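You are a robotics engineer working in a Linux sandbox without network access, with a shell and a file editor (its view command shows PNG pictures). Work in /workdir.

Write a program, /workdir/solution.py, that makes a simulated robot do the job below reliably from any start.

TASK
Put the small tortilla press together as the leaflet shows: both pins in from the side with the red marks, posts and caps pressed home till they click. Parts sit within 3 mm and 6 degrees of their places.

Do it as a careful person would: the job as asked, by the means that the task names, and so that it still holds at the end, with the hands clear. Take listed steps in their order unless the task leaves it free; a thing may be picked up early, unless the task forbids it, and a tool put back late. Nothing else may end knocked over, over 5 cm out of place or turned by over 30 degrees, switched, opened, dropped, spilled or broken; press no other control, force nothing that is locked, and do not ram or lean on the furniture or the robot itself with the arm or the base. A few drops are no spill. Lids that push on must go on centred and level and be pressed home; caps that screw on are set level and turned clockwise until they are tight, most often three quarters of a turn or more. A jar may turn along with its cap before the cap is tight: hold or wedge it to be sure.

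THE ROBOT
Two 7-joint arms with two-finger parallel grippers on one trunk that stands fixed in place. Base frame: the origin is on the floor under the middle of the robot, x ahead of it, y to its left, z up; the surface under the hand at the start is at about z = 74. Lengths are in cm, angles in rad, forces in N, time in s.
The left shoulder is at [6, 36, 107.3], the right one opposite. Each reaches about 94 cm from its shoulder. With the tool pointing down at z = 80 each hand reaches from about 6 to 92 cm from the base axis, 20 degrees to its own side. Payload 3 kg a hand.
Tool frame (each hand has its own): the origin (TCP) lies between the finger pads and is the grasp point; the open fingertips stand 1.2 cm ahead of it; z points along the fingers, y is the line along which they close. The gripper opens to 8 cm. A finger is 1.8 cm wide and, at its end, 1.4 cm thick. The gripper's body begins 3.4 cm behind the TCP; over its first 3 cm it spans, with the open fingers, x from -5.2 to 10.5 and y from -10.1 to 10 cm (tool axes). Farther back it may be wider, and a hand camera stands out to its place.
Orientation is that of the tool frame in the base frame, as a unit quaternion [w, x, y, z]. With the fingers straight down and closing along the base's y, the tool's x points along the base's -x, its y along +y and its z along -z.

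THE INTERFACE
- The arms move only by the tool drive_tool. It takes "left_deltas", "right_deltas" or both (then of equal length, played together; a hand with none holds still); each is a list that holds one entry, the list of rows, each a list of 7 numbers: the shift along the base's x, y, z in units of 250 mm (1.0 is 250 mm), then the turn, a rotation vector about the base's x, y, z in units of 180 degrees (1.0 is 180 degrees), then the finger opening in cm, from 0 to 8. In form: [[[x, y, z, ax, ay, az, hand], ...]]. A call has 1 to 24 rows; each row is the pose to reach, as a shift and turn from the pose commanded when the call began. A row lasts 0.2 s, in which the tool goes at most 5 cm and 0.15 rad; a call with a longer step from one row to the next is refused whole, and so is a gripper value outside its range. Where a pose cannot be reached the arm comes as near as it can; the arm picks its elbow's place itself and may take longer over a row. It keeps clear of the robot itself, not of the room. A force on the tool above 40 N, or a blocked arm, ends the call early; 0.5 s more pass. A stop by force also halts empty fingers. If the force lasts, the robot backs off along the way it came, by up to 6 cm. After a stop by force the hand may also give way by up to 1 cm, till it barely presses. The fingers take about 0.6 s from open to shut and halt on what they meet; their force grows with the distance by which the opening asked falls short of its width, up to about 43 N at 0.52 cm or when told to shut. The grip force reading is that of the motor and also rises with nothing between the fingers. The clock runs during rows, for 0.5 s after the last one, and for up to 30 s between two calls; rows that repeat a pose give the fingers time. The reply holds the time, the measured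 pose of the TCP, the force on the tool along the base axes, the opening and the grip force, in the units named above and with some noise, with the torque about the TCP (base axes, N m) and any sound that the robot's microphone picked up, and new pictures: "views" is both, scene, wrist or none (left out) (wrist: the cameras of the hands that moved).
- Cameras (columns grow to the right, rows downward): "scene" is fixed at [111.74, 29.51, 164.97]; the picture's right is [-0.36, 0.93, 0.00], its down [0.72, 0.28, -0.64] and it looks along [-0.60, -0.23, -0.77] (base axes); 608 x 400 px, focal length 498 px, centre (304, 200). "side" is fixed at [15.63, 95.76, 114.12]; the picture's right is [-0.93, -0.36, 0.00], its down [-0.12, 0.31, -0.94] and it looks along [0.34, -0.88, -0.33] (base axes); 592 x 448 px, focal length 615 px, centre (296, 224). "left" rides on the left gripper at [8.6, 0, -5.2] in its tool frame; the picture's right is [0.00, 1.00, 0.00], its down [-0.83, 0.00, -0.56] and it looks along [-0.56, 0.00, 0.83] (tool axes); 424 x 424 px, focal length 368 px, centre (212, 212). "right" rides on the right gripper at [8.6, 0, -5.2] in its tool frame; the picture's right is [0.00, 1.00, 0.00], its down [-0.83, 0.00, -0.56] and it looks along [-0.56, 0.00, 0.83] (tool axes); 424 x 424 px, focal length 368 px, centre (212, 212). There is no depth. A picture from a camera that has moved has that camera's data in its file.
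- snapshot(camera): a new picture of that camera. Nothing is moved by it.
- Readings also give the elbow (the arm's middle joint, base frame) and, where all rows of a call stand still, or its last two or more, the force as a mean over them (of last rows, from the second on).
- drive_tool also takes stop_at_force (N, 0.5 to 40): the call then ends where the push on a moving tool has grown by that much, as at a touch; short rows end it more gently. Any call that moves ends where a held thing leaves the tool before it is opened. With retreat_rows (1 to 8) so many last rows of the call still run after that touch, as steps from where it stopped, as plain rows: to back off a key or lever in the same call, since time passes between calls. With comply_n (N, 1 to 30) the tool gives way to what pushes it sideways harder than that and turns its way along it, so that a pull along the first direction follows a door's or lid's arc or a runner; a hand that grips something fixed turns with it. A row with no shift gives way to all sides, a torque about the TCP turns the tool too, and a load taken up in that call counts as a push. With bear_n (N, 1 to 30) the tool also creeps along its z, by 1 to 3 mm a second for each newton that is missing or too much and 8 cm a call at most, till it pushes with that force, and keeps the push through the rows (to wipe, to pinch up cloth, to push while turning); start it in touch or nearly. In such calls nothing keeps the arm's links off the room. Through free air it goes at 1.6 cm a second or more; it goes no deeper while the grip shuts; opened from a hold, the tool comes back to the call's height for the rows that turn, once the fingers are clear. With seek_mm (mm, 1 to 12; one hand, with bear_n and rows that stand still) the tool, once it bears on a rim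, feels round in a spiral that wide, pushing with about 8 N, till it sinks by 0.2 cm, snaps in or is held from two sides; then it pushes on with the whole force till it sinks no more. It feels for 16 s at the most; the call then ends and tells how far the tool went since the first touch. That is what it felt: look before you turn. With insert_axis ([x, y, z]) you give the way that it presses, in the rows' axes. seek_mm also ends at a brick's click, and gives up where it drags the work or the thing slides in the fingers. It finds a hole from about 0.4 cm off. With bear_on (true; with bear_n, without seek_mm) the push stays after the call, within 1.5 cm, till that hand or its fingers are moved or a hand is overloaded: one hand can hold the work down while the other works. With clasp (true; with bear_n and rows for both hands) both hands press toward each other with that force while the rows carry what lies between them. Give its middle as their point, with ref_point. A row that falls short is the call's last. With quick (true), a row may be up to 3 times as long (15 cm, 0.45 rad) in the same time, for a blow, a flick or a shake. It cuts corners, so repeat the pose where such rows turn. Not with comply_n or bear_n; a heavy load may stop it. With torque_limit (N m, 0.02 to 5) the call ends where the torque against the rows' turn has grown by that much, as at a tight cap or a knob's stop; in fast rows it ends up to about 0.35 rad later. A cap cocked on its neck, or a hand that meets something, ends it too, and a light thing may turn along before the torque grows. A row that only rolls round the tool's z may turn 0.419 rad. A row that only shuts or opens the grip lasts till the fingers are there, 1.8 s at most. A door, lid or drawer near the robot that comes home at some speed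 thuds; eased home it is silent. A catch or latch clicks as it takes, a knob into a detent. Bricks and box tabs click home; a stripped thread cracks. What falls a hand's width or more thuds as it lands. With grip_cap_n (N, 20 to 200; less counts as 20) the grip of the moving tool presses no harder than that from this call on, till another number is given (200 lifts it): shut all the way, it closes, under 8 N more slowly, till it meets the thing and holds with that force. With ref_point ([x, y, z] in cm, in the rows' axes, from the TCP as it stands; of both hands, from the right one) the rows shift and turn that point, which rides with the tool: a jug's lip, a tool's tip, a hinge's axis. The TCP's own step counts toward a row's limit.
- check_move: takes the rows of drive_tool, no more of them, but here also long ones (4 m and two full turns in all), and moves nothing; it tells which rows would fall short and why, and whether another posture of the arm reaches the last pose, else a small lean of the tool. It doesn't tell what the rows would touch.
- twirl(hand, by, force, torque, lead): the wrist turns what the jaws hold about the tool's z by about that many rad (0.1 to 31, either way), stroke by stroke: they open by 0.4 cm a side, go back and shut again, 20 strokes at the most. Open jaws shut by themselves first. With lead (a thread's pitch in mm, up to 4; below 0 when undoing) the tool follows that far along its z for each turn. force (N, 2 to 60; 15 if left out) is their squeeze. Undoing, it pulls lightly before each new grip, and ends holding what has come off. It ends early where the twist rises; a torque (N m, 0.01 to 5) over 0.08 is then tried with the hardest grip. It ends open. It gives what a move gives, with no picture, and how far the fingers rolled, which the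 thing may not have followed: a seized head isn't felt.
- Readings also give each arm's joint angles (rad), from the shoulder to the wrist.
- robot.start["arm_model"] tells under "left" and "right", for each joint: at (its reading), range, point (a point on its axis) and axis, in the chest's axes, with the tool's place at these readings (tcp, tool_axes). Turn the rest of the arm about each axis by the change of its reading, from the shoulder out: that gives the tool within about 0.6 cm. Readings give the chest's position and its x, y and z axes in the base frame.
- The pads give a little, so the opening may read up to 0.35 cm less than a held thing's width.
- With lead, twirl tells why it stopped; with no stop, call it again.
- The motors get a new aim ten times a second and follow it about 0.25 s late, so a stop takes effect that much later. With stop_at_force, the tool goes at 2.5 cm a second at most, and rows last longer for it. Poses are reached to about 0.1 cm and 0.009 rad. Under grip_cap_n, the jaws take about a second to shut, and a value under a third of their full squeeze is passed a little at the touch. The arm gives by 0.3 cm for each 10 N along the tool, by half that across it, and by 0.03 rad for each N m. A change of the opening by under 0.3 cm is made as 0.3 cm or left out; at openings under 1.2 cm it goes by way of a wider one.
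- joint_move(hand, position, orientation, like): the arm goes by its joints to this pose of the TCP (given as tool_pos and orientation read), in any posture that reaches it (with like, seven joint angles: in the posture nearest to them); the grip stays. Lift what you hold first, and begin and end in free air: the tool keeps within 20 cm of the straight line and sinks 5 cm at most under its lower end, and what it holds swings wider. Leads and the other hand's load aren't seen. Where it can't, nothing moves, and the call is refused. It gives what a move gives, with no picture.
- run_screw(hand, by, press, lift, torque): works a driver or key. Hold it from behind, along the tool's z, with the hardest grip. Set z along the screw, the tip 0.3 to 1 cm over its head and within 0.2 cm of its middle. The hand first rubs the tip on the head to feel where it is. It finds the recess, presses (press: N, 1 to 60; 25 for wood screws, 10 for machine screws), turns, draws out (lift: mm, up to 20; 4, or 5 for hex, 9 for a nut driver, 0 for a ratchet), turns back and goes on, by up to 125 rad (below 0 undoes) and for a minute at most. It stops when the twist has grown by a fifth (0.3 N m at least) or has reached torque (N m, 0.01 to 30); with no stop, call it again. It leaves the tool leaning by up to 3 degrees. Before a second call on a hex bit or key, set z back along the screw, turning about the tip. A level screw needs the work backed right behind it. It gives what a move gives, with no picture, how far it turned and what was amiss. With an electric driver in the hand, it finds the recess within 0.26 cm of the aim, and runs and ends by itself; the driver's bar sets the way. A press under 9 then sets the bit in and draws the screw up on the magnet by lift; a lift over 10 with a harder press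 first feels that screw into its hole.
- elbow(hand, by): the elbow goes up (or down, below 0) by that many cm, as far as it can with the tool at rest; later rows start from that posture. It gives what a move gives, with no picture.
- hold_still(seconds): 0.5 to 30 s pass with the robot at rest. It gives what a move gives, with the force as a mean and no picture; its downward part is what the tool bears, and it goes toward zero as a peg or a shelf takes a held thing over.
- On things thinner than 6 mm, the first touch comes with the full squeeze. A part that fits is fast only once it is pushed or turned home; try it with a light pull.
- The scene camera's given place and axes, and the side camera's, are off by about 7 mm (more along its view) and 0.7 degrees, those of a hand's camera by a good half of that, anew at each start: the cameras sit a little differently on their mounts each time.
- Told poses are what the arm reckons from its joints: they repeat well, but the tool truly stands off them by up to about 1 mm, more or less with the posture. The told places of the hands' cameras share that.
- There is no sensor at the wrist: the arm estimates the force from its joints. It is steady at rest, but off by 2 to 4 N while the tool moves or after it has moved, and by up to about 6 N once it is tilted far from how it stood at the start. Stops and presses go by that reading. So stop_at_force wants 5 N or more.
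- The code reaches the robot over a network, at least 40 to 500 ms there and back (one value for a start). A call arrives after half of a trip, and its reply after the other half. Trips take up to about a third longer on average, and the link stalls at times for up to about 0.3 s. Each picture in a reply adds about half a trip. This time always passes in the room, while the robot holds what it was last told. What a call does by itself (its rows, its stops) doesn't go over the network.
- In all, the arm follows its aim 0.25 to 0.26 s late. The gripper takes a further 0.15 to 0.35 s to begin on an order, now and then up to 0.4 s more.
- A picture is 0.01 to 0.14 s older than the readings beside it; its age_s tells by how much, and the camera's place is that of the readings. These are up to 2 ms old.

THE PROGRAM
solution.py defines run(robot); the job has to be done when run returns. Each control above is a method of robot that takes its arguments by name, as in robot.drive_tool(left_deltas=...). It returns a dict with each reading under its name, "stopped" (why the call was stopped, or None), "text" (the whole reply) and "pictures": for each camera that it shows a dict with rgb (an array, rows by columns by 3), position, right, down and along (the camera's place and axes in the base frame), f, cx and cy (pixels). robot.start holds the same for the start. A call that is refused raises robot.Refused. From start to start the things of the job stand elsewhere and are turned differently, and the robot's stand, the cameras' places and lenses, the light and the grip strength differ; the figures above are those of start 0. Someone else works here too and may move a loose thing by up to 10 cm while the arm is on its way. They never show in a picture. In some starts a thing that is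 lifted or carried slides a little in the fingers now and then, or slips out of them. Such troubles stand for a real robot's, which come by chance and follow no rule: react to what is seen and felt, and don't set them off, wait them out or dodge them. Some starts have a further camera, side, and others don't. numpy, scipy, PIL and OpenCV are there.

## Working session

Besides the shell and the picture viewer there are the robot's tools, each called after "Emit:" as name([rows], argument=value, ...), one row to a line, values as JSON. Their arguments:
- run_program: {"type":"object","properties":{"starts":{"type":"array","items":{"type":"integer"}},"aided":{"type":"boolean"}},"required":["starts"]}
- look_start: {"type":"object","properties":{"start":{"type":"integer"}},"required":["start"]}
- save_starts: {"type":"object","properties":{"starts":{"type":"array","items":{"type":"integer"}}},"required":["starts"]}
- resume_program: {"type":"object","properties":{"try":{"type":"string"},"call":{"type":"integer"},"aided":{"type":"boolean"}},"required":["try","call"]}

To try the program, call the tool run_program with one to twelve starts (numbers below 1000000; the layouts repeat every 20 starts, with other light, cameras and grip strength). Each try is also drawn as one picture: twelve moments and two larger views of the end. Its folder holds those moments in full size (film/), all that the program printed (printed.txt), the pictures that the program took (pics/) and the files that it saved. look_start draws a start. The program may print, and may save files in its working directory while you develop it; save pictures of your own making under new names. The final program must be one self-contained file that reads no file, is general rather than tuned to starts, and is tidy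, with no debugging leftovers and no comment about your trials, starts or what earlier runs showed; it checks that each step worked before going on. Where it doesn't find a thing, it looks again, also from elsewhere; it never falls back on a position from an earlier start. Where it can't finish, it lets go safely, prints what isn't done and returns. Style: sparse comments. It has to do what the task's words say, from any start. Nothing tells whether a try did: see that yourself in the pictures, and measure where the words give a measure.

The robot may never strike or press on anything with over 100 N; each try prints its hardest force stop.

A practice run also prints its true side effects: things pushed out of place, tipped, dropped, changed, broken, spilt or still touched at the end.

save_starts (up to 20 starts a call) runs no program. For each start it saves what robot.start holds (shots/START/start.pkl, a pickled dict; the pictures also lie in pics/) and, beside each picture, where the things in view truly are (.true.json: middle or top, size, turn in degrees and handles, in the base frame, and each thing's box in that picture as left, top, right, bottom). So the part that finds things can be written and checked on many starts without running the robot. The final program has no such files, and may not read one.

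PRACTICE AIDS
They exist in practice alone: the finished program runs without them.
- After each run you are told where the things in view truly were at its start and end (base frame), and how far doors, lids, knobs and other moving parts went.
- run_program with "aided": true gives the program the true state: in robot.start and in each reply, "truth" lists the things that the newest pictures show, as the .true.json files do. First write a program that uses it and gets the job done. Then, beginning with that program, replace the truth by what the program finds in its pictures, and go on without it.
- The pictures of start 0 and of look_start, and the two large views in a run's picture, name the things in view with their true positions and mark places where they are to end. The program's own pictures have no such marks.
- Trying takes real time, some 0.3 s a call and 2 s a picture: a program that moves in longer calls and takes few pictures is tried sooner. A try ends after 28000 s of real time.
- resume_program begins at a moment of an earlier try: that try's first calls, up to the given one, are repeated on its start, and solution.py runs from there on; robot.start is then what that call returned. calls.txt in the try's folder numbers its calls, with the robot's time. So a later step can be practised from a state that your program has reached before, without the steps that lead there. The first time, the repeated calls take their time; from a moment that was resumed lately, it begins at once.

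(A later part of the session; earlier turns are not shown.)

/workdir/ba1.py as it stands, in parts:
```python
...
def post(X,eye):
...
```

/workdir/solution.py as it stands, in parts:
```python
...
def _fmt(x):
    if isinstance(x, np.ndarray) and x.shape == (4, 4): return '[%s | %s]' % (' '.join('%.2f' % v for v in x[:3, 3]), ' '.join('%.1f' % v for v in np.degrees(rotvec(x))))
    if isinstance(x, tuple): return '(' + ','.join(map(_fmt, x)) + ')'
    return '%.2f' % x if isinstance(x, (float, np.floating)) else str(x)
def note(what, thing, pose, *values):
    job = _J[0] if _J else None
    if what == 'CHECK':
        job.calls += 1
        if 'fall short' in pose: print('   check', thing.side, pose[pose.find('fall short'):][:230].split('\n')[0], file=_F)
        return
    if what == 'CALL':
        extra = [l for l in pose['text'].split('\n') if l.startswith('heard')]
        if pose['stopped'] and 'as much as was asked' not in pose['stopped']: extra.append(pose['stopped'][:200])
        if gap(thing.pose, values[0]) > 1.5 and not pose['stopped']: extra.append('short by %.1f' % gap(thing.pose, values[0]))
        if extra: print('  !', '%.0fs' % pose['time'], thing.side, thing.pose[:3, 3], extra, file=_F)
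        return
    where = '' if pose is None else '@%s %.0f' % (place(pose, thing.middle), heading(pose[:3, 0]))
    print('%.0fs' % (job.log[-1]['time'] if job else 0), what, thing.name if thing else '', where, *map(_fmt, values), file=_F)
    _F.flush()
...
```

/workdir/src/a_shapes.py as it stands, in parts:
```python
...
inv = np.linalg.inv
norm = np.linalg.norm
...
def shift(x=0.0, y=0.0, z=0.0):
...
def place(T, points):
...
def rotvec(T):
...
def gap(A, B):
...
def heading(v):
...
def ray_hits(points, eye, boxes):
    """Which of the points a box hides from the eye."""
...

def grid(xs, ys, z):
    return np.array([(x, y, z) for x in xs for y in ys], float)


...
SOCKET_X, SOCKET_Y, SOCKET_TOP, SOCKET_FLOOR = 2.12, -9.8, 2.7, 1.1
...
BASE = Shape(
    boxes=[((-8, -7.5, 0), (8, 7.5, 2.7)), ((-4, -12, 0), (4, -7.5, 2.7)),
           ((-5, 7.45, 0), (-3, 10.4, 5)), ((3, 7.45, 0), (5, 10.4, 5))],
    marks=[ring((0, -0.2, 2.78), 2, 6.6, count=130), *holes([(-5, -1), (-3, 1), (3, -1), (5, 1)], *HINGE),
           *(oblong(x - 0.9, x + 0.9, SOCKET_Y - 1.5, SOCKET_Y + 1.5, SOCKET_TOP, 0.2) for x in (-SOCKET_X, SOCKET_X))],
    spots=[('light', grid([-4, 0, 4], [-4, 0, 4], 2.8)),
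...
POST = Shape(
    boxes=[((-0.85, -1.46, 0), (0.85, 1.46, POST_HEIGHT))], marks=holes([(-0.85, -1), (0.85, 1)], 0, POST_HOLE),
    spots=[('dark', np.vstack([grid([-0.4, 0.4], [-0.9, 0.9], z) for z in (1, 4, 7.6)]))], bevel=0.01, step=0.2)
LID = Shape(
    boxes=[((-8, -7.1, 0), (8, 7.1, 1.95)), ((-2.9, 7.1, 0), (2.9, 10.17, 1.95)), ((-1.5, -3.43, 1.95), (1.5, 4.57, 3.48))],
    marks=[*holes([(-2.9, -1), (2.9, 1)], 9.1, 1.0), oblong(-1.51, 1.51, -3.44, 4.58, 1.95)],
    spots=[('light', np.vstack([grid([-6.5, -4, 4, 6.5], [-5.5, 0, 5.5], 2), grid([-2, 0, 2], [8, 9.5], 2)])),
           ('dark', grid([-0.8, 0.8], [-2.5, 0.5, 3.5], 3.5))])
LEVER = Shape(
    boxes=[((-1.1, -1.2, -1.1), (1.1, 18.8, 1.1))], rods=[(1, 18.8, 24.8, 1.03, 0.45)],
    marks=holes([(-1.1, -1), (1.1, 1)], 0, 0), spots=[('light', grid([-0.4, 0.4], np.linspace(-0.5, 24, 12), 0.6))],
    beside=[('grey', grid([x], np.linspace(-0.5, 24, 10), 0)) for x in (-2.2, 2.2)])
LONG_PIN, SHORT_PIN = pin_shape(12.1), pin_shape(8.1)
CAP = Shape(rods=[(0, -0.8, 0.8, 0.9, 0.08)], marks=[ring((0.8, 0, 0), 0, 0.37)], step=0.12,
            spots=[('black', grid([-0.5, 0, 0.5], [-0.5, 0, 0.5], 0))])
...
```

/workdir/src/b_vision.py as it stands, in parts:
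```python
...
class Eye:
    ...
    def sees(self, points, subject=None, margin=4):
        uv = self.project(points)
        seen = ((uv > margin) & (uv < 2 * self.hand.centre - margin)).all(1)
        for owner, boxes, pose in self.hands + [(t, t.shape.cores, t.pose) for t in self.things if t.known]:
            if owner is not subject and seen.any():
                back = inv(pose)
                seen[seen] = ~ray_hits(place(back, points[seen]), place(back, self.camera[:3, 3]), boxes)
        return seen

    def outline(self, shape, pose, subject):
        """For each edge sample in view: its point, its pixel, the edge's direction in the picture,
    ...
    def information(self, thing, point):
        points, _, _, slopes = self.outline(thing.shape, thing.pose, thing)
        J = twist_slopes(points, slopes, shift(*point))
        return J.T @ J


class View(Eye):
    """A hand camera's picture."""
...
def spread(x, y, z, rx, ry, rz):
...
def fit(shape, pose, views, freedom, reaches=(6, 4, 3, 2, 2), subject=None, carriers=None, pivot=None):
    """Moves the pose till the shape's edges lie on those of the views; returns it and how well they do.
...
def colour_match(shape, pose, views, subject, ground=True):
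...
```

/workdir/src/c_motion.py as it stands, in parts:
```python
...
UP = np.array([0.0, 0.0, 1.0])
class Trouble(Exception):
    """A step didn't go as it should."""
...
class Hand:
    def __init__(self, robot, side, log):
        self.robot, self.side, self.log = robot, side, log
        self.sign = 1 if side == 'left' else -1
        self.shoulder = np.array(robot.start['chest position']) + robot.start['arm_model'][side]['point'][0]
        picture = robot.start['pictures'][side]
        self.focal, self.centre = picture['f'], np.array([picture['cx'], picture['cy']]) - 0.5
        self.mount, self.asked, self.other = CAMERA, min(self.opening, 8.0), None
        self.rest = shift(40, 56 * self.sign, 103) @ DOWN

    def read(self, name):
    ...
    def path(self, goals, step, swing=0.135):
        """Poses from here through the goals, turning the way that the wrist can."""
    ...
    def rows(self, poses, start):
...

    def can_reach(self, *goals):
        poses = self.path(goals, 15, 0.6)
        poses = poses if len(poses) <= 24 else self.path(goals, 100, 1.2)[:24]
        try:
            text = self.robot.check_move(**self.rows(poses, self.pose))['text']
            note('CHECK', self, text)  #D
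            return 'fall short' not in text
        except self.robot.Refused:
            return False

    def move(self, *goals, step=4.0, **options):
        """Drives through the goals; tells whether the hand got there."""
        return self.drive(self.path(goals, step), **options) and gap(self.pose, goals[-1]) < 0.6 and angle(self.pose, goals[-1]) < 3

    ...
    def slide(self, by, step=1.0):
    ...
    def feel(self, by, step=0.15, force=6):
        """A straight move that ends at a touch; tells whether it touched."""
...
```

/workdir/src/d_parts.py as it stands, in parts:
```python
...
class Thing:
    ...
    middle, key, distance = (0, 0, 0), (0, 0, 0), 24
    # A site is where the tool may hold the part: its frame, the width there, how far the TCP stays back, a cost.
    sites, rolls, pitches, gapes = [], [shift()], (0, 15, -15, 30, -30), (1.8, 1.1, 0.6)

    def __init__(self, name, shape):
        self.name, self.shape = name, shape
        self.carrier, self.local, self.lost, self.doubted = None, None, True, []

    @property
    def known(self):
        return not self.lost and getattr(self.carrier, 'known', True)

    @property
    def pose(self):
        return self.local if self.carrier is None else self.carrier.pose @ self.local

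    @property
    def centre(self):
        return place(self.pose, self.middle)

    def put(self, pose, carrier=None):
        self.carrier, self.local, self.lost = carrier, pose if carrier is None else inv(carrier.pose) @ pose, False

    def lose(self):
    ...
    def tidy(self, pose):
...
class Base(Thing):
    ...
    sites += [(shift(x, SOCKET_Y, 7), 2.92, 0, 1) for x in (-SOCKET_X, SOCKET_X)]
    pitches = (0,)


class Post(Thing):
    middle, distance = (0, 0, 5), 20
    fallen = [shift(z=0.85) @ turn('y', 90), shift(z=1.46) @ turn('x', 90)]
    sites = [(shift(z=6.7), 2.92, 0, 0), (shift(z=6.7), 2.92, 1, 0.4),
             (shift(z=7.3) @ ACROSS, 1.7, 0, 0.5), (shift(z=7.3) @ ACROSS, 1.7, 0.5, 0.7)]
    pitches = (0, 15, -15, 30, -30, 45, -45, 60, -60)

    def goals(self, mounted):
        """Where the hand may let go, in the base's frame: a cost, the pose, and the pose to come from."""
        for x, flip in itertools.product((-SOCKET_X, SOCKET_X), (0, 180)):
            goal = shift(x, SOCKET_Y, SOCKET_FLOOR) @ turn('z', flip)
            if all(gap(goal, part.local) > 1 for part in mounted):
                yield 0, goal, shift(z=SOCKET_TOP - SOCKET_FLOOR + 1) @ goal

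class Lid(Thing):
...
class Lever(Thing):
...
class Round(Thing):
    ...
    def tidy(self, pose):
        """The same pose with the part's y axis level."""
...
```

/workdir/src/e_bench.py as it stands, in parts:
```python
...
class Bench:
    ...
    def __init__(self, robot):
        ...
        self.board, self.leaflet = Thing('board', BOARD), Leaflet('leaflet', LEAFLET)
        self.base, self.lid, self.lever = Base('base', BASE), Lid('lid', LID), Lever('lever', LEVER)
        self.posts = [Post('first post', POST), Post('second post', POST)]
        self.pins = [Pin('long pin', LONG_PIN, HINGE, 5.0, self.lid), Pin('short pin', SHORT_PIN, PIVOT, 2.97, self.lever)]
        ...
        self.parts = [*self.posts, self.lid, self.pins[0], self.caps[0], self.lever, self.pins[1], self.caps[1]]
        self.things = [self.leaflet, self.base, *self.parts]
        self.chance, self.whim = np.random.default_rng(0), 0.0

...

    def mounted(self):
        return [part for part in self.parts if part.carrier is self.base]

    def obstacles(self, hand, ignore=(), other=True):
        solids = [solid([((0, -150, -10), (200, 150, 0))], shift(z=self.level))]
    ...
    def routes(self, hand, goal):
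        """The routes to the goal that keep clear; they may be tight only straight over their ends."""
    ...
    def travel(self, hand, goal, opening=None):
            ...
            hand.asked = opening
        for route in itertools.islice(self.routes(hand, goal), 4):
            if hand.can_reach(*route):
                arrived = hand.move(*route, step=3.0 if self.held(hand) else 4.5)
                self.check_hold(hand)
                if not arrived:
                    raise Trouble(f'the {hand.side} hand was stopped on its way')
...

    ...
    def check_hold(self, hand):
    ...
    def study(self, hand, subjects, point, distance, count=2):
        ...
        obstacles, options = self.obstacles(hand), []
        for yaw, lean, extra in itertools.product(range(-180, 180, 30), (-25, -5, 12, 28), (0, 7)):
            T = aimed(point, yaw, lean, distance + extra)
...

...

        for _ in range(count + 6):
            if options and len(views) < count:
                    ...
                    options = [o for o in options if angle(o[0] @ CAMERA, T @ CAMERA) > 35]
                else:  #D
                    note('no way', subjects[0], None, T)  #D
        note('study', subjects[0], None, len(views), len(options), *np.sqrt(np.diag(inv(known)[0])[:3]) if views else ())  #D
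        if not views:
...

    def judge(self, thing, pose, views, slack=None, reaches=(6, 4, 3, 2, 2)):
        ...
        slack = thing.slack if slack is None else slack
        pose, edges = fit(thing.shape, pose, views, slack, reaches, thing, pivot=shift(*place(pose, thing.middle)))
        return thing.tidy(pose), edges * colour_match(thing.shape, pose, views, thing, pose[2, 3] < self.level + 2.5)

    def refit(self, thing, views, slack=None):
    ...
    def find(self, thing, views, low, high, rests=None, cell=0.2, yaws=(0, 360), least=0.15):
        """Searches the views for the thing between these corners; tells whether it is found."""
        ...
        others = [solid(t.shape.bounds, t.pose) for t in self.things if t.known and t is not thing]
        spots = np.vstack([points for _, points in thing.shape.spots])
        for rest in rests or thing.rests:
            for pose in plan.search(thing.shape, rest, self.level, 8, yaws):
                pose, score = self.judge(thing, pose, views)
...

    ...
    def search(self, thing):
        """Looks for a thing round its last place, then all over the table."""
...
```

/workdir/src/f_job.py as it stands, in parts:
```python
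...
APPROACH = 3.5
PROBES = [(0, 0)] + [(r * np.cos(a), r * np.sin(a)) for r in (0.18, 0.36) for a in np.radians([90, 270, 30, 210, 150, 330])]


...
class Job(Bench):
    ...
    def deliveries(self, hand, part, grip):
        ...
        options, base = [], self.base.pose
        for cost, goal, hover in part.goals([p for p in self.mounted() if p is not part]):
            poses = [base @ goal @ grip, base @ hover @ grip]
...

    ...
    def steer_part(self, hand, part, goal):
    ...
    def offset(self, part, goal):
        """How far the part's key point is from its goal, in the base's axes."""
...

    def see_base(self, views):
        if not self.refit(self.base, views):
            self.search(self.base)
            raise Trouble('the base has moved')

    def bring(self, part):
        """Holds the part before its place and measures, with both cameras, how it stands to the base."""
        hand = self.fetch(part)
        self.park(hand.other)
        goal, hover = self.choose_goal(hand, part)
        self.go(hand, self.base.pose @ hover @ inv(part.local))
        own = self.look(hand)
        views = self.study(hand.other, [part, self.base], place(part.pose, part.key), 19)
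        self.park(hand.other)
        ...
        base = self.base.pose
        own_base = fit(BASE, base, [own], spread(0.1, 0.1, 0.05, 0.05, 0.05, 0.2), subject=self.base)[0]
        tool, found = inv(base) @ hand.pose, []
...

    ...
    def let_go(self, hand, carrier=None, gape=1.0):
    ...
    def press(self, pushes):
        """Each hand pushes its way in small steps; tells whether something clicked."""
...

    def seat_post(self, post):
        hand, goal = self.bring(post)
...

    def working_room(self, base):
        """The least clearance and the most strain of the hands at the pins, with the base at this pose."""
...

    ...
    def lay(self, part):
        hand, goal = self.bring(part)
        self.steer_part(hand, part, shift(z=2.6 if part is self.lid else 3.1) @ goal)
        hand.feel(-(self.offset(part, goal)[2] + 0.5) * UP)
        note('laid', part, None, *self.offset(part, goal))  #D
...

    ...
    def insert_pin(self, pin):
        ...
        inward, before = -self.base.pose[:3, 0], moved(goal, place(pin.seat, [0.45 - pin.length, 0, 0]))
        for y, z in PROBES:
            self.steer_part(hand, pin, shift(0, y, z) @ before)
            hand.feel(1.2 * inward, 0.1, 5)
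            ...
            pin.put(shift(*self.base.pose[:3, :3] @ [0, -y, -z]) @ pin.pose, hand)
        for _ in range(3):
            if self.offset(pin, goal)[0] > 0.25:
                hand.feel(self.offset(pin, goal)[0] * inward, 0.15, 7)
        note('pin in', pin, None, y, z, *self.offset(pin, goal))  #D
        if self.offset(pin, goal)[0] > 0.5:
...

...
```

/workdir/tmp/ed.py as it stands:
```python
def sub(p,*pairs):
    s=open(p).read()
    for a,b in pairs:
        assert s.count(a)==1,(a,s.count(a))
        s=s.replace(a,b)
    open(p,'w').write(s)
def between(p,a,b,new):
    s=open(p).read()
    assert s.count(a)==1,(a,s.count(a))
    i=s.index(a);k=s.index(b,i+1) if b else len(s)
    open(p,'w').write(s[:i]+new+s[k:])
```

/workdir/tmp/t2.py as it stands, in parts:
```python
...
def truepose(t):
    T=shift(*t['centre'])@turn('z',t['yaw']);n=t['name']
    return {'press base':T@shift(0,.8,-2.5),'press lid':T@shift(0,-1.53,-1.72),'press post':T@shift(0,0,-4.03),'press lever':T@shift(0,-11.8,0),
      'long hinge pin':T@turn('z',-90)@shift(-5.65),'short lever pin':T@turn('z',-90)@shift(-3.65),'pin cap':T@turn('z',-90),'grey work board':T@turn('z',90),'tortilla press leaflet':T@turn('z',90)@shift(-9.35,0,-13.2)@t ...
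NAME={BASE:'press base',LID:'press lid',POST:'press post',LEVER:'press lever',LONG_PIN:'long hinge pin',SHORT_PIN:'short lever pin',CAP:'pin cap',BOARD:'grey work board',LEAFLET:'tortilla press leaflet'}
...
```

```bash
cd /workdir && sed -n '16,$p' runs/017_start0/log.txt | grep -v "^.*grip \|no way" | cut -c1-200; grep -c "no way" runs/017_start0/log.txt
```

```text
90s study first post  2 50 0.02 0.02 0.02
90s refit first post @[45.49 18.05 80.28] 88 0.77 0.71
96s refit first post @[45.51 18.06 80.28] 88 0.78 0.77
112s study first post  1 0 0.07 0.18 0.07
116s refit base @[56.85  6.2  78.03] -89 0.33 0.34
116s held first post @[47.81  8.16 84.11] 91 0.81 1 [0.06 0.03 -0.07 | 0.4 -0.3 0.4]
120s post down first post  0.10 0.01 0.11
123s press   True 12.20 1
140s study second post  2 48 0.02 0.02 0.03
140s refit second post @[45.07 -9.96 80.32] 89 0.82 0.78
147s refit second post @[45.08 -9.96 80.32] 89 0.73 0.78
162s study second post  1 0 0.15 0.27 0.07
166s refit base @[56.82  6.26 77.99] -88 0.71 0.71
166s held second post @[47.94  3.99 84.04] 91 0.77 1 [-0.10 -0.01 -0.00 | 0.0 0.1 0.1]
172s post down second post  -0.03 0.01 0.13
178s press   True 20.90 3
197s study lid  2 49 0.02 0.01 0.02
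197s refit lid @[59.53 43.24 77.22] 111 0.64 0.65
200s refit lid @[59.53 43.24 77.21] 111 0.63 0.62
223s study lid  1 0 0.09 0.10 0.08
228s refit base @[56.84  6.24 77.95] -88 0.65 0.66
228s held lid @[59.07  6.27 83.13] -89 0.66 1 [0.04 -0.02 -0.15 | -0.6 0.2 0.1]
231s laid lid  -0.03 -0.04 2.28
>> Trying again: the lid did not go down into its place.
242s study lid  1 0 0.09 0.10 0.08
247s refit base @[56.82  6.24 77.95] -88 0.66 0.67
247s held lid @[59.11  6.31 82.87] -88 0.68 1 [-0.04 0.01 0.05 | -0.0 0.1 0.2]
250s laid lid  -0.04 0.00 2.21
>> Trying again: the lid did not go down into its place.
260s study lid  1 0 0.09 0.10 0.08
265s refit base @[56.83  6.21 77.96] -88 0.66 0.66
265s held lid @[59.03  6.32 82.92] -88 0.70 1 [-0.01 -0.00 -0.00 | 0.4 0.6 -0.3]
268s laid lid  -0.07 -0.01 2.17
>> Trying again: the lid did not go down into its place.
280s study lid  1 0 0.09 0.10 0.08
285s refit base @[56.85  6.22 77.95] -88 0.32 0.33
285s held lid @[59.1   6.27 82.94] -88 0.70 1 [0.04 -0.03 0.05 | 0.0 0.5 -0.2]
291s laid lid  -0.03 0.00 0.03
302s study lid  2 34 0.02 0.03 0.03
302s refit base @[56.85  6.16 77.92] -88 0.75 0.79
302s refit lid @[58.99  6.29 80.01] -89 0.60 0.60
302s checked lid  -0.02 -0.06 0.02 0.35
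318s study long pin  2 52 0.02 0.02 0.02
318s refit long pin @[ 57.89 -22.92  76.14] 88 0.63 0.79
322s refit long pin @[ 57.85 -22.92  76.11] 89 0.65 0.57
   check left fall short: row 4 (row 4: the arm would meet the other arm; short by 2.5 cm and 0.052 rad; no clear posture reaches the last pose from here; it does with the tool turned by [-0.227, -0.1
   check left fall short: row 4 (row 4: the arm would meet the other arm; short by 2.5 cm and 0.052 rad; no clear posture reaches the last pose from here; it does with the tool turned by [-0.227, -0.1
   check left fall short: row 4, 5 (row 4: the arm would meet the other arm; short by 3.1 cm and 0.052 rad; no clear posture reaches the last pose from here; it does with the tool turned by [-0.227, -
   check left fall short: row 4, 5 (row 4: the arm would meet the other arm; short by 4.7 cm and 0.087 rad; no clear posture reaches the last pose from here; it does with the tool turned by [-0.227, -
345s study long pin  2 1 0.03 0.07 0.05
348s refit base @[56.85  6.13 77.9 ] -88 0.63 0.42
348s held long pin @[66.94 -6.66 79.23] 93 0.52 27 [-0.08 0.02 -0.12 | 0.0 -0.4 -0.6]
354s probe long pin  0 0 -1.24 -0.00 0.02 0.70 1.10 -0.70
366s pin in long pin  0 0 -0.00 -0.04 -0.04
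379s home long pin  True -0.00 0
394s study long pin's cap  2 47 0.02 0.02 0.03
394s refit long pin's cap @[58.64 22.85 76.4 ] 93 0.49 0.50
394s bore long pin's cap  (1,None) (-1,None) (1,0.01) (-1,None)
397s refit long pin's cap @[58.66 22.85 76.39] -87 0.56 0.57
405s cap touch long pin's cap  True 0.92 0.17
422s study long pin's cap  2 2 0.04 0.06 0.06
426s refit base @[56.84  6.14 77.83] -89 0.47 0.21
426s held long pin's cap @[66.43 14.67 79.96] -90 0.51 27 [-0.13 0.00 0.04 | 0.0 2.5 -0.1]
434s home long pin  True -0.02 0
441s cap on long pin's cap  0 0 0.94
456s press   True 15.35 3
471s study lever  2 41 0.02 0.03 0.02
471s refit lever @[ 64.63 -28.31  76.71] 171 0.54 0.28
475s refit lever @[ 64.64 -28.31  76.71] 171 0.56 0.83
   check left fall short: row 4 (row 4: the arm would meet the other arm; short by 5.9 cm and 0.052 rad; no clear posture reaches the last pose from here; it does with the tool turned by [-0.227, 0.0,
   check left fall short: row 4 (row 4: the arm would meet the other arm; short by 5.9 cm and 0.052 rad; no clear posture reaches the last pose from here; it does with the tool turned by [-0.227, 0.0,
   check left fall short: row 4 (row 4: the arm would meet the other arm; short by 5.9 cm and 0.052 rad; no clear posture reaches the last pose from here; it does with the tool turned by [-0.227, 0.0,
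   check left fall short: row 4, 5 (row 4: the arm would meet the other arm; short by 8.9 cm and 0.087 rad; no clear posture reaches the last pose from here; it does with the tool turned by [-0.227, 0
   check left fall short: row 4 (row 4: the arm would meet the other arm; short by 2.6 cm and 0.035 rad; another posture of the arm reaches the last pose)
   check left fall short: row 4 (row 4: the arm would meet the other arm; short by 2.6 cm and 0.035 rad; another posture of the arm reaches the last pose)
   check left fall short: row 4 (row 4: the arm would meet the other arm; short by 2.6 cm and 0.035 rad; another posture of the arm reaches the last pose)
   check left fall short: row 4, 5 (row 4: the arm would meet the other arm; short by 5.9 cm and 0.087 rad; another posture of the arm reaches the last pose)
   check left fall short: row 3, 4 (row 3: the arm would meet the other arm; short by 8.0 cm and 0.105 rad; no clear posture reaches the last pose from here; it does with the tool turned by [0.227, -0
   check left fall short: row 3, 4 (row 3: the arm would meet the other arm; short by 8.0 cm and 0.105 rad; no clear posture reaches the last pose from here; it does with the tool turned by [0.227, -0
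   check left fall short: row 3, 4 (row 3: the arm would meet the other arm; short by 8.0 cm and 0.105 rad; no clear posture reaches the last pose from here; it does with the tool turned by [0.227, -0
   check left fall short: row 3, 4, 5 (row 3: the arm would meet the other arm; short by 8.1 cm and 0.105 rad; no clear posture reaches the last pose from here; it does with the tool turned by [0.227,
   check left fall short: row 3, 4 (row 3: the arm would meet the other arm; short by 4.3 cm and 0.017 rad; no clear posture reaches the last pose from here; it does with the tool turned by [0.0, -0.5
   check left fall short: row 3, 4 (row 3: the arm would meet the other arm; short by 4.3 cm and 0.017 rad; no clear posture reaches the last pose from here; it does with the tool turned by [0.0, -0.5
   check left fall short: row 3, 4 (row 3: the arm would meet the other arm; short by 4.3 cm and 0.017 rad; no clear posture reaches the last pose from here; it does with the tool turned by [0.0, -0.5
   check left fall short: row 3, 4, 5 (row 3: the arm would meet the other arm; short by 4.7 cm and 0.017 rad; no clear posture reaches the last pose from here; it does with the tool turned by [0.0, -
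   check left fall short: row 4 (row 4: the arm would meet the other arm; short by 6.0 cm and 0.087 rad; no clear posture reaches the last pose from here)
   check left fall short: row 4 (row 4: the arm would meet the other arm; short by 6.0 cm and 0.087 rad; no clear posture reaches the last pose from here)
   check left fall short: row 4 (row 4: the arm would meet the other arm; short by 6.0 cm and 0.087 rad; no clear posture reaches the last pose from here)
   check left fall short: row 4 (row 4: the arm would meet the other arm; short by 6.0 cm and 0.087 rad; no clear posture reaches the last pose from here)
   check left fall short: row 2, 3, 4 (row 2: the arm would meet the other arm; short by 3.8 cm and 0.332 rad; another posture of the arm reaches the last pose)
   check left fall short: row 2, 3, 4 (row 2: the arm would meet the other arm; short by 3.8 cm and 0.332 rad; another posture of the arm reaches the last pose)
   check left fall short: row 2, 3, 4 (row 2: the arm would meet the other arm; short by 3.8 cm and 0.332 rad; another posture of the arm reaches the last pose)
   check left fall short: row 2, 3, 4 (row 2: the arm would meet the other arm; short by 3.8 cm and 0.332 rad; another posture of the arm reaches the last pose)
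499s study lever  2 0 0.06 0.05 0.05
503s refit base @[56.87  6.16 77.92] -88 0.63 0.55
503s held lever @[59.67  6.25 86.09] -89 0.74 1 [-0.01 -0.02 -0.10 | 0.2 0.1 0.1]
509s laid lever  -0.06 0.04 -0.00
524s study lever  2 54 0.06 0.03 0.06
524s refit base @[56.87  6.14 77.99] -88 0.73 0.84
524s refit lever @[59.72  6.33 82.68] -88 0.82 0.87
524s checked lever  -0.08 0.05 -0.08 0.39
534s study short pin  2 57 0.02 0.02 0.02
534s refit short pin @[ 50.89 -24.55  76.15] 88 0.63 0.73
538s refit short pin @[ 50.84 -24.55  76.13] 89 0.61 0.61
   check left fall short: row 1, 2, 3, 4 (row 1: the arm would meet the other arm; short by 3.6 cm and 0.384 rad; another posture of the arm reaches the last pose)
   check left fall short: row 1, 2, 3, 4 (row 1: the arm would meet the other arm; short by 3.6 cm and 0.384 rad; another posture of the arm reaches the last pose)
   check left fall short: row 1, 2, 3, 4 (row 1: the arm would meet the other arm; short by 3.6 cm and 0.384 rad; another posture of the arm reaches the last pose)
   check left fall short: row 1, 2, 3, 4, 5, 6 (row 1: the arm would meet the other arm; short by 2.7 cm and 0.0 rad; another posture of the arm reaches the last pose)
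   check left fall short: row 1, 2, 3 (row 1: the arm would meet the other arm; short by 3.8 cm and 0.349 rad; another posture of the arm reaches the last pose)
   check left fall short: row 1, 2, 3 (row 1: the arm would meet the other arm; short by 3.8 cm and 0.349 rad; another posture of the arm reaches the last pose)
   check left fall short: row 1, 2, 3 (row 1: the arm would meet the other arm; short by 3.8 cm and 0.349 rad; another posture of the arm reaches the last pose)
   check left fall short: row 1, 2, 3, 4 (row 1: the arm would meet the other arm; short by 2.7 cm and 0.0 rad; another posture of the arm reaches the last pose)
   check left fall short: row 1, 2, 3, 4 (row 1: the arm would meet the other arm; short by 4.0 cm and 0.384 rad; another posture of the arm reaches the last pose)
   check left fall short: row 1, 2, 3, 4 (row 1: the arm would meet the other arm; short by 4.0 cm and 0.384 rad; another posture of the arm reaches the last pose)
   check left fall short: row 1, 2, 3, 4 (row 1: the arm would meet the other arm; short by 4.0 cm and 0.384 rad; another posture of the arm reaches the last pose)
   check left fall short: row 1, 2, 3, 4, 5 (row 1: the arm would meet the other arm; short by 2.7 cm and 0.0 rad; another posture of the arm reaches the last pose)
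   check left fall short: row 1, 2, 3 (row 1: the arm would meet the other arm; short by 3.5 cm and 0.314 rad; another posture of the arm reaches the last pose)
   check left fall short: row 1, 2, 3 (row 1: the arm would meet the other arm; short by 3.5 cm and 0.314 rad; another posture of the arm reaches the last pose)
   check left fall short: row 1, 2, 3 (row 1: the arm would meet the other arm; short by 3.5 cm and 0.314 rad; another posture of the arm reaches the last pose)
   check left fall short: row 1, 2, 3, 4, 5 (row 1: the arm would meet the other arm; short by 2.7 cm and 0.0 rad; another posture of the arm reaches the last pose)
558s study short pin  2 1 0.08 0.07 0.07
562s refit base @[57.11  6.18 77.81] -88 0.50 0.58
562s held short pin @[48.27 -3.31 82.84] 92 0.50 27 [-0.05 -0.03 -0.08 | 0.0 0.2 -0.2]
566s probe short pin  0 0 -0.39 0.00 -0.01 0.40 -0.80 0.10
570s probe short pin  0.00 0.18 -0.40 -0.00 0.16 0.60 -0.30 -0.20
573s probe short pin  -0.00 -0.18 -0.39 0.00 -0.16 -0.80 0.30 0.10
577s probe short pin  0.16 0.09 -0.41 0.13 0.03 -0.10 0.50 -0.10
581s probe short pin  -0.16 -0.09 -1.21 -0.21 -0.07 0.10 1.20 1.20
591s pin in short pin  -0.16 -0.09 -0.00 -0.05 0.08
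598s home short pin  True -0.03 0
611s study short pin's cap  2 45 0.02 0.02 0.03
611s refit short pin's cap @[51.65 22.95 76.38] 93 0.48 0.49
611s bore short pin's cap  (1,None) (-1,None) (1,-0.01) (-1,None)
614s refit short pin's cap @[51.66 22.95 76.38] -87 0.55 0.57
622s cap touch short pin's cap  True 0.92 0.16
633s study short pin's cap  1 0 0.05 0.26 0.14
638s refit base @[57.12  6.52 77.81] -87 0.52 0.54
638s held short pin's cap @[47.83 12.36 83.37] -88 0.50 27 [0.22 -0.03 0.17 | 0.0 -4.7 0.1]
645s home short pin  True 0.16 30
649s cap on short pin's cap  0 0 -0.03
654s cap on short pin's cap  0.00 0.18 -0.00
659s cap on short pin's cap  -0.00 -0.18 -0.04
665s cap on short pin's cap  0.16 0.09 -0.01
670s cap on short pin's cap  -0.16 -0.09 -0.06
676s cap on short pin's cap  -0.16 0.09 -0.00
682s cap on short pin's cap  0.16 -0.09 0.00
689s cap on short pin's cap  0.00 0.36 0.03
696s cap on short pin's cap  -0.00 -0.36 -0.07
702s cap on short pin's cap  0.31 0.18 0.03
709s cap on short pin's cap  -0.31 -0.18 -0.05
715s cap on short pin's cap  -0.31 0.18 0.02
722s cap on short pin's cap  0.31 -0.18 -0.04
>> Trying again: the short pin's cap does not go onto its pin.
739s study short pin's cap  1 0 0.05 0.26 0.14
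743s refit base @[56.96  6.88 77.8 ] -86 0.38 0.38
743s held short pin's cap @[47.81 12.49 83.59] -87 0.60 1 [-0.00 -0.00 -0.01 | 0.0 0.4 -0.0]
751s home short pin  True 0.21 30
758s cap on short pin's cap  0 0 0.97
771s press   True 19.72 3
>> The press is together.
11
```

View /workdir/runs/017_start0/film.png

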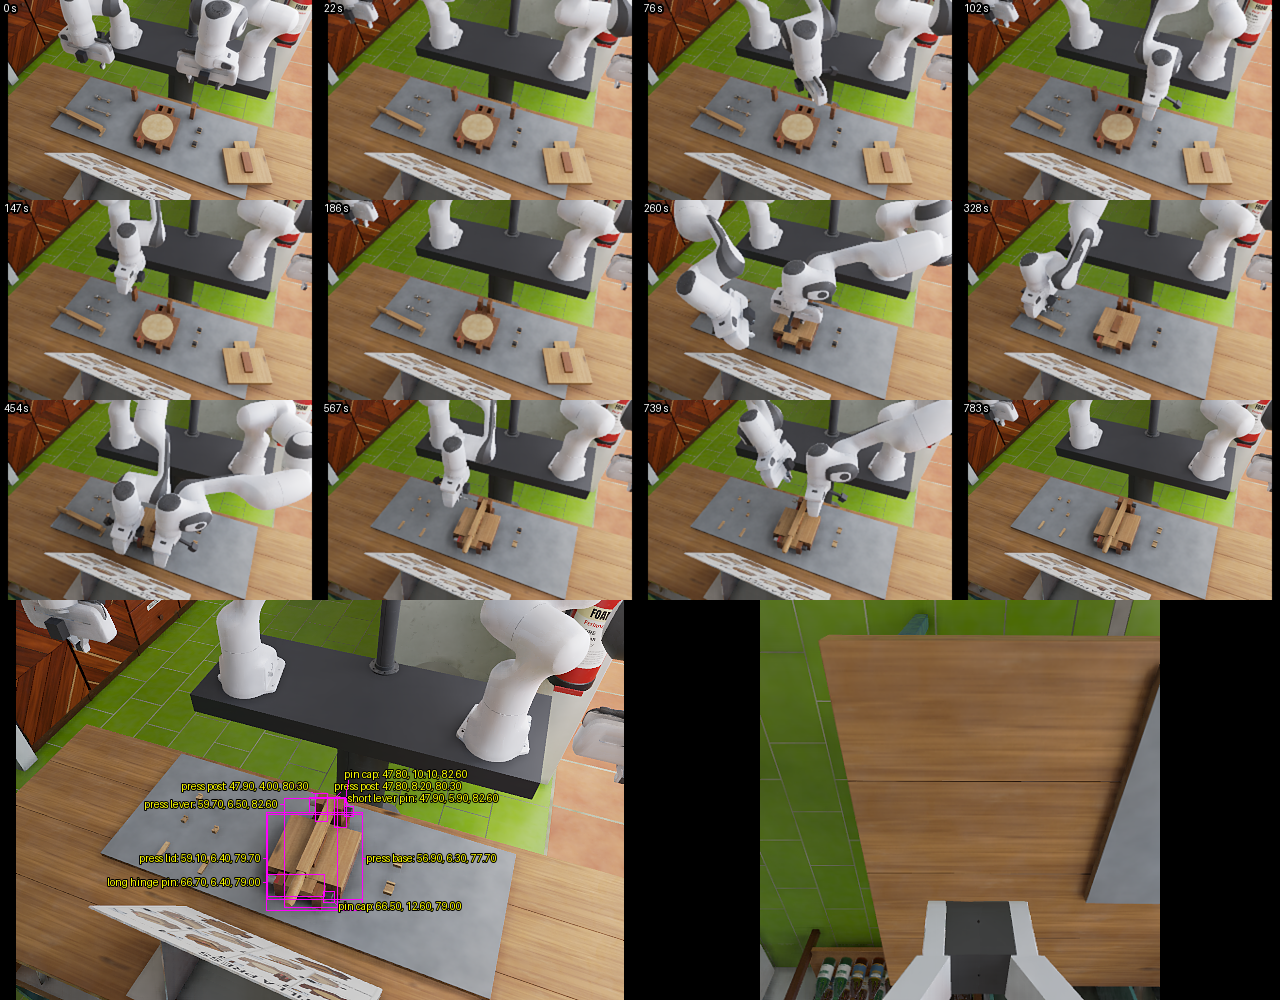

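```bash
cd /workdir && cat > debug.py <<'EOF'


import pickle, time as _time, atexit
np.set_printoptions(precision=2, suppress=True, linewidth=200)
_J = []
_F = open('log.txt', 'w')
_LOOKS = []
_NAME = {BASE: ('press base', (0, -.8, 2.5)), LID: ('press lid', (0, 1.53, 1.72)), POST: ('press post', (0, 0, 4.03)), LEVER: ('press lever', (0, 11.8, 0)),
         LONG_PIN: ('long hinge pin', (5.65, 0, 0)), SHORT_PIN: ('short lever pin', (3.65, 0, 0)), CAP: ('pin cap', (0, 0, 0))}
def DEBUG(job): _J.append(job)
def _fmt(x):
    if isinstance(x, np.ndarray) and x.shape == (4, 4): return '[%s | %s]' % (' '.join('%.2f' % v for v in x[:3, 3]), ' '.join('%.1f' % v for v in np.degrees(rotvec(x))))
    if isinstance(x, tuple): return '(' + ','.join(map(_fmt, x)) + ')'
    return '%.2f' % x if isinstance(x, (float, np.floating)) else str(x)
def _true(job, thing, pose):
    if thing.shape not in _NAME: return ''
    name, mid = _NAME[thing.shape]
    for r in job.log[::-1][:40]:
        ts = [t for t in r.get('truth') or [] if t['name'] == name] if r.get('pictures') else []
        if ts:
            t = min(ts, key=lambda t: norm(place(pose, mid) - t['centre']))
            return ' ERR %s tilt %s' % (place(pose, mid) - t['centre'], t.get('tilt'))
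    return ''
def note(what, thing, pose, *values):
    job = _J[0] if _J else None
    if what == 'CHECK':
        if 'fall short' in pose:
            text = pose[pose.find('fall short'):]
            if 'other arm' not in text: print('   check', thing.side, text[:130].split('\n')[0], file=_F)
        return
    if what == 'LOOK':
        r = job.log[-1]
        state = [(t.name, t.lost, t.local, getattr(t.carrier, 'side', getattr(t.carrier, 'name', None))) for t in job.things + [job.board]]
        with open('looks.pkl', 'ab') as f: pickle.dump(dict(side=thing.side, reply={k: v for k, v in r.items() if k != 'text'}, state=state, level=job.level, mounts=[h.mount for h in job.hands]), f)
        return
    if what == 'CALL':
        extra = [l for l in pose['text'].split('\n') if l.startswith('heard')]
        if pose['stopped'] and 'as much as was asked' not in pose['stopped']: extra.append(pose['stopped'][:200])
        if gap(thing.pose, values[0]) > 1.5 and not pose['stopped']: extra.append('short by %.1f' % gap(thing.pose, values[0]))
        if extra: print('  !', '%.0fs' % pose['time'], thing.side, thing.pose[:3, 3], extra, file=_F)
        return
    where = '' if pose is None else '@%s %.0f' % (place(pose, thing.middle), heading(pose[:3, 0]))
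    print('%.0fs' % (job.log[-1]['time'] if job else 0), what, thing.name if thing else '', where, *map(_fmt, values), _true(job, thing, pose) if job and pose is not None else '', file=_F)
    _F.flush()
_print = print
def print(*a, **k):
    _print(*a, **k)
    if 'file' not in k: _print('>>', *a, file=_F); _F.flush()
EOF
python3 - <<'EOF'
import sys; sys.path.insert(0,'tmp')
from ed import *
sub('src/a_shapes.py',("def grid(xs, ys, z):",'''class Assembly:
    """Shapes that are joined, each at its pose."""
    beside = ()

    def __init__(self, members):
        self.members = members
        spots = [(name, place(T, points), T) for shape, T in members for name, points in shape.spots]
        spots = [(name, points[self.shows(points, [0, 0, 1000], T)]) for name, points, T in spots]
        self.spots = [(name, np.vstack([p for n, p in spots if n == name])) for name in ('light', 'dark')]

    def shows(self, points, eye, own):
        hidden = np.zeros(len(points), bool)
        for shape, T in self.members:
            if T is not own:
                hidden |= ray_hits(place(inv(T), points), place(inv(T), eye), shape.cores)
        return ~hidden

    def edges(self, eye):
        found = []
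        for shape, T in self.members:
            samples = (shape.edges(place(inv(T), eye)).reshape(-1, 3, 3) @ T[:3, :3].T).reshape(-1, 9)
            samples[:, :3] += T[:3, 3]
            found.append(samples[self.shows(samples[:, :3] + samples[:, 6:], eye, T)])
        return np.vstack(found)


def grid(xs, ys, z):'''))
sub('src/b_vision.py',
("""        for owner, boxes, pose in self.hands + [(t, t.shape.cores, t.pose) for t in self.things if t.known]:
            if owner is not subject and seen.any():""","""        things = [(t, t.shape.cores, t.pose) for t in self.things if t.known and not t.rides_on(subject)]
        for owner, boxes, pose in self.hands + things:
            if owner is not subject and seen.any():"""),
("self.outline(thing.shape, thing.pose, thing)","self.outline(thing.figure, thing.pose, thing)"))
sub('src/d_parts.py',
("""    def put(self, pose, carrier=None):""","""    @property
    def figure(self):
        return self.shape

    def rides_on(self, thing):
        return isinstance(thing, Base) and self.carrier is thing

    def put(self, pose, carrier=None):"""),
("""    pitches = (0,)


class Post(Thing):""","""    pitches = (0,)

    def __init__(self, parts):
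        super().__init__('base', BASE)
        self.parts = parts

    @property
    def mounted(self):
        return [part for part in self.parts if part.carrier is self]

    @property
    def figure(self):
        return Assembly([(BASE, shift()), *((part.shape, part.local) for part in self.mounted)])


class Post(Thing):"""))
sub('src/e_bench.py',
("        self.base, self.lid, self.lever = Base('base', BASE), Lid('lid', LID), Lever('lever', LEVER)\n","        self.lid, self.lever = Lid('lid', LID), Lever('lever', LEVER)\n"),
("        self.things = [self.leaflet, self.base, *self.parts]\n","        self.base = Base(self.parts)\n        self.things = [self.leaflet, self.base, *self.parts]\n"),
("""    def mounted(self):
        return [part for part in self.parts if part.carrier is self.base]

""",""),
("""        pose, edges = fit(thing.shape, pose, views, slack, reaches, thing, pivot=shift(*place(pose, thing.middle)))
        return thing.tidy(pose), edges * colour_match(thing.shape, pose, views, thing, pose[2, 3] < self.level + 2.5)
""","""        pose, edges = fit(thing.figure, pose, views, slack, reaches, thing, pivot=shift(*place(pose, thing.middle)))
        return thing.tidy(pose), edges * colour_match(thing.figure, pose, views, thing, pose[2, 3] < self.level + 2.5)
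"""),
("for _, points in thing.shape.spots])","for _, points in thing.figure.spots])"),
("plan.search(thing.shape, rest","plan.search(thing.figure, rest"),
("        self.check_hold(hand)\n        return View(","        note('LOOK', hand, None)  #D\n        self.check_hold(hand)\n        return View("),
("(-25, -5, 12, 28), (0, 7)):","(-25, -5, 12, 28), (0, 7, 15)):"),
("        for _ in range(count + 6):","        for _ in range(count + 14):"),
("                else:  #D\n                    note('no way', subjects[0], None, T)  #D\n",""),
("""        for route in itertools.islice(self.routes(hand, goal), 4):
            if hand.can_reach(*route):""","""        for route in itertools.islice(self.routes(hand, goal), 4):
            reachable, ends_well = hand.check(route)
            if not ends_well:
                break
            if reachable:"""))
between('src/c_motion.py',"    def can_reach(self","    def move(self",'''    def check(self, goals):
        """Whether the arm can follow the whole way, and whether it may get to its end."""
        poses = self.path(goals, 15, 0.6)
        poses = poses if len(poses) <= 24 else self.path(goals, 100, 1.2)[:24]
        try:
            text = self.robot.check_move(**self.rows(poses, self.pose))['text']
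            note('CHECK', self, text)  #D
            return 'fall short' not in text, 'no clear posture' not in text
        except self.robot.Refused:
            return False, True

''')
s=open('src/f_job.py').read().replace('self.mounted()','self.base.mounted');open('src/f_job.py','w').write(s)
between('src/f_job.py',"    def see_base(self","    def bring(self",'''    def see_base(self, views):
        """Keeps the base's pose up to date; it takes clear signs to shift it far."""
        base, pivot = self.base, shift(*self.base.centre)
        near = fit(base.figure, base.pose, views, spread(0.02, 0.02, 0.01, 0.01, 0.01, 0.1), (3, 2, 2), base, pivot=pivot)
        far = fit(base.figure, base.pose, views, base.slack, (12, 9, 6, 4, 3, 2, 2), base, pivot=pivot)
        pose, score = far if far[1] > near[1] + 0.05 else near
        note('see', base, pose, near[1], far[1], gap(near[0], far[0]))  #D
        if score < 0.35:
            self.search(base)
            raise Trouble('the base has moved')
        base.put(pose)

''')
sub('src/f_job.py',
("own_base = fit(BASE, base, [own], spread(0.1, 0.1, 0.05, 0.05, 0.05, 0.2), subject=self.base)[0]","own_base = fit(self.base.figure, base, [own], spread(0.02, 0.02, 0.01, 0.01, 0.01, 0.05), (3, 2, 2), self.base)[0]"),
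("""PROBES = [(0, 0)] + [(r * np.cos(a), r * np.sin(a)) for r in (0.18, 0.36) for a in np.radians([90, 270, 30, 210, 150, 330])]
""","""RINGS = [(0, 0)] + [(r * np.cos(a), r * np.sin(a)) for r in (1, 2) for a in np.radians([90, 270, 30, 210, 150, 330])]
"""))
between('src/f_job.py',"    def seat_post(self","    def working_room(self",'''    def enter(self, hand, part, before, way, depth, probes):
        """Feels for an opening from beside the pose before it, till the part goes in this deep."""
        ahead = self.base.pose[:3, :3] @ way
        for probe in probes:
            self.steer_part(hand, part, shift(*probe) @ before)
            hand.feel((depth + 0.3) * ahead, 0.1, 5)
            reached = self.offset(part, before) @ way
            note('probe', part, None, *probe, reached, *hand.read('ft_force'))  #D
            if reached > depth:
                part.put(shift(*-self.base.pose[:3, :3] @ probe) @ part.pose, hand)
                return
            hand.slide(-reached * ahead)
        hand.slide(-1.5 * ahead)
        raise Trouble(f'the {part.name} does not find its way in')

    def seat_post(self, post):
        hand, goal = self.bring(post)
        self.enter(hand, post, shift(z=SOCKET_TOP - SOCKET_FLOOR + 0.3) @ goal, -UP, 0.9, [(0.1 * x, 0.1 * y, 0) for x, y in RINGS])
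        hand.feel(-(self.offset(post, goal)[2] + 0.1) * UP, force=8)
        note('post down', post, None, *self.offset(post, goal))  #D
        if self.offset(post, goal)[2] > 0.6 or not self.press([(hand, -UP)]):
            hand.slide(3 * UP, 0.4)
            raise Trouble(f'the {post.name} did not click home')
        self.let_go(hand, self.base, 0.8)
        post.put(self.base.pose @ goal, self.base)

''')
sub('src/f_job.py',
("""        self.steer_part(hand, part, shift(z=2.6 if part is self.lid else 3.1) @ goal)
""","""        probes = [(x, 0, 0) for x in (0, 0.12, -0.12, 0.24, -0.24, 0.36, -0.36)]
        self.enter(hand, part, shift(z=2.6 if part is self.lid else 3.1) @ goal, -UP, 1.0, probes)
"""))
between('src/f_job.py',"        for y, z in PROBES:\n            self.steer_part(hand, pin","        for _ in range(3):\n            if self.offset(pin, goal)",'''        self.enter(hand, pin, before, np.array([-1, 0, 0]), 0.95, [(0, 0.18 * y, 0.18 * z) for y, z in RINGS])
''')
sub('src/f_job.py',("note('pin in', pin, None, y, z, ","note('pin in', pin, None, "),
("        for y, z in PROBES:\n","        for y, z in 0.18 * np.array(RINGS):\n"))
EOF
./build.sh
```

```text
1506 solution.py
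```

Emit:
run_program(starts=[1,2,12], aided=true)

```text
start 1: the program ran to its end; ended at 465 s after 258 calls; force stops 0; side effects: tp hinge cap is still touched; picture: runs/018_start1/film.png
truly, at the start (base frame, cm): press base middle [47.0, 14.7, 77.7], turned -89.0 degrees; press lid middle [51.1, 51.8, 76.9], turned -3.0 degrees; press lever middle [59.6, -18.3, 76.7], turned -163.0 degrees; long hinge pin middle [50.4, -11.4, 76.2], turned -179.0 degrees; short lever pin middle [43.5, -13.3, 76.2], turned -179.0 degrees; press post middle [36.4, 28.4, 79.2], turned -89.0 degrees; press post middle [37.2, 0.4, 79.2], turned -89.0 degrees; pin cap middle [49.4, 33.7, 76.4], turned 1.0 degrees; pin cap middle [42.4, 33.6, 76.4], turned 1.0 degrees; grey work board middle [47.8, 14.7, 75.1], turned -89.0 degrees; tortilla press leaflet middle [77.3, 16.5, 87.3], turned -89.0 degrees
truly, at the end (base frame, cm): press base middle [47.0, 14.7, 77.7], turned -89.0 degrees; press lid middle [49.3, 14.7, 79.7], turned -88.0 degrees; press lever middle [59.6, -18.3, 76.7], turned -163.0 degrees; long hinge pin middle [56.9, 14.8, 79.0], turned -179.0 degrees; short lever pin middle [43.5, -13.3, 76.2], turned -179.0 degrees; press post middle [38.1, 12.4, 80.3], turned -89.0 degrees; press post middle [38.0, 16.6, 80.3], turned -89.0 degrees; pin cap middle [40.2, 55.9, 102.0], turned -95.0 degrees; pin cap middle [42.4, 33.6, 76.4], turned 2.0 degrees
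Trying again: the second post slipped out of the right hand.
Trying again: the long pin's cap cannot be brought to its place as it is held.
Trying again: the long pin's cap cannot be brought to its place as it is held.
Trying again: the long pin's cap cannot be brought to its place as it is held.
Trying again: the long pin's cap cannot be brought to its place as it is held.
Trying again: the long pin's cap cannot be brought to its place as it is held.
Trying again: the long pin's cap cannot be brought to its place as it is held.
Stopped: the long pin's cap could not be put in its place.
Not done: long pin's cap, lever, short pin, short pin's cap.

start 2: the program ran to its end; ended at 743 s after 410 calls; force stops 0; side effects: none; picture: runs/018_start2/film.png
truly, at the start (base frame, cm): press base middle [59.0, 6.3, 77.7], turned 99.0 degrees; press lid middle [61.0, 45.0, 76.9], turned -138.0 degrees; press lever middle [67.0, -20.2, 76.9], turned 180.0 degrees; long hinge pin middle [58.0, -19.8, 76.2], turned -180.0 degrees; short lever pin middle [51.0, -21.5, 76.2], turned -180.0 degrees; press post middle [45.0, 20.3, 79.2], turned -90.0 degrees; press post middle [45.0, -7.7, 79.2], turned -90.0 degrees; pin cap middle [58.1, 25.3, 76.4], turned 0.0 degrees; pin cap middle [51.1, 25.3, 76.4], turned 0.0 degrees; tortilla press leaflet middle [86.6, 19.2, 87.3], turned -90.0 degrees; grey work board middle [56.0, 6.3, 75.1], turned -90.0 degrees
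truly, at the end (base frame, cm): press base middle [51.2, 7.9, 77.7], turned -91.0 degrees; press lid middle [53.4, 7.9, 79.7], turned -91.0 degrees; press lever middle [54.0, 7.9, 82.6], turned -91.0 degrees; long hinge pin middle [61.0, 7.6, 79.0], turned 179.0 degrees; short lever pin middle [42.2, 7.9, 82.6], turned 179.0 degrees; press post middle [42.2, 5.9, 80.3], turned 89.0 degrees; press post middle [42.2, 10.1, 80.3], turned 89.0 degrees; pin cap middle [61.1, 13.8, 79.0], turned -1.0 degrees; pin cap middle [42.2, 12.1, 82.6], turned -1.0 degrees
The press is together.

start 12: the program ran to its end; ended at 504 s after 300 calls; force stops 0; side effects: tp hinge cap is still touched; picture: runs/018_start12/film.png
truly, at the start (base frame, cm): press base middle [42.6, 13.0, 77.7], turned -90.0 degrees; press lid middle [54.2, 50.5, 76.9], turned -112.0 degrees; press lever middle [57.7, -8.9, 76.6], turned -177.0 degrees; long hinge pin middle [45.3, -13.1, 76.2], turned 180.0 degrees; short lever pin middle [38.3, -14.8, 76.2], turned 180.0 degrees; press post middle [32.5, 27.1, 79.2], turned -90.0 degrees; press post middle [32.4, -0.9, 79.2], turned -90.0 degrees; pin cap middle [45.6, 32.0, 76.4], turned 0.0 degrees; pin cap middle [38.6, 32.0, 76.4], turned 0.0 degrees; tortilla press leaflet middle [72.5, 15.2, 87.3], turned -89.0 degrees; grey work board middle [43.4, 13.0, 75.1], turned -90.0 degrees
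truly, at the end (base frame, cm): press base middle [42.6, 13.0, 77.7], turned -90.0 degrees; press lid middle [44.9, 13.1, 79.7], turned -90.0 degrees; press lever middle [57.7, -8.9, 76.6], turned -177.0 degrees; long hinge pin middle [52.4, 12.9, 79.0], turned 0.0 degrees; short lever pin middle [38.3, -14.8, 76.2], turned 180.0 degrees; press post middle [33.6, 11.0, 80.3], turned -90.0 degrees; press post middle [33.6, 15.2, 80.3], turned -90.0 degrees; pin cap middle [40.6, 56.0, 102.0], turned 91.0 degrees; pin cap middle [38.6, 32.0, 76.4], turned 0.0 degrees
Trying again: the second post slipped out of the right hand.
Trying again: the long pin slipped out of the right hand.
Trying again: the long pin's cap cannot be brought to its place as it is held.
Trying again: the long pin's cap cannot be brought to its place as it is held.
Trying again: the long pin's cap cannot be brought to its place as it is held.
Trying again: the long pin's cap cannot be brought to its place as it is held.
Trying again: the long pin's cap cannot be brought to its place as it is held.
Trying again: the long pin's cap cannot be brought to its place as it is held.
Stopped: the long pin's cap could not be put in its place.
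Not done: long pin's cap, lever, short pin, short pin's cap.
```

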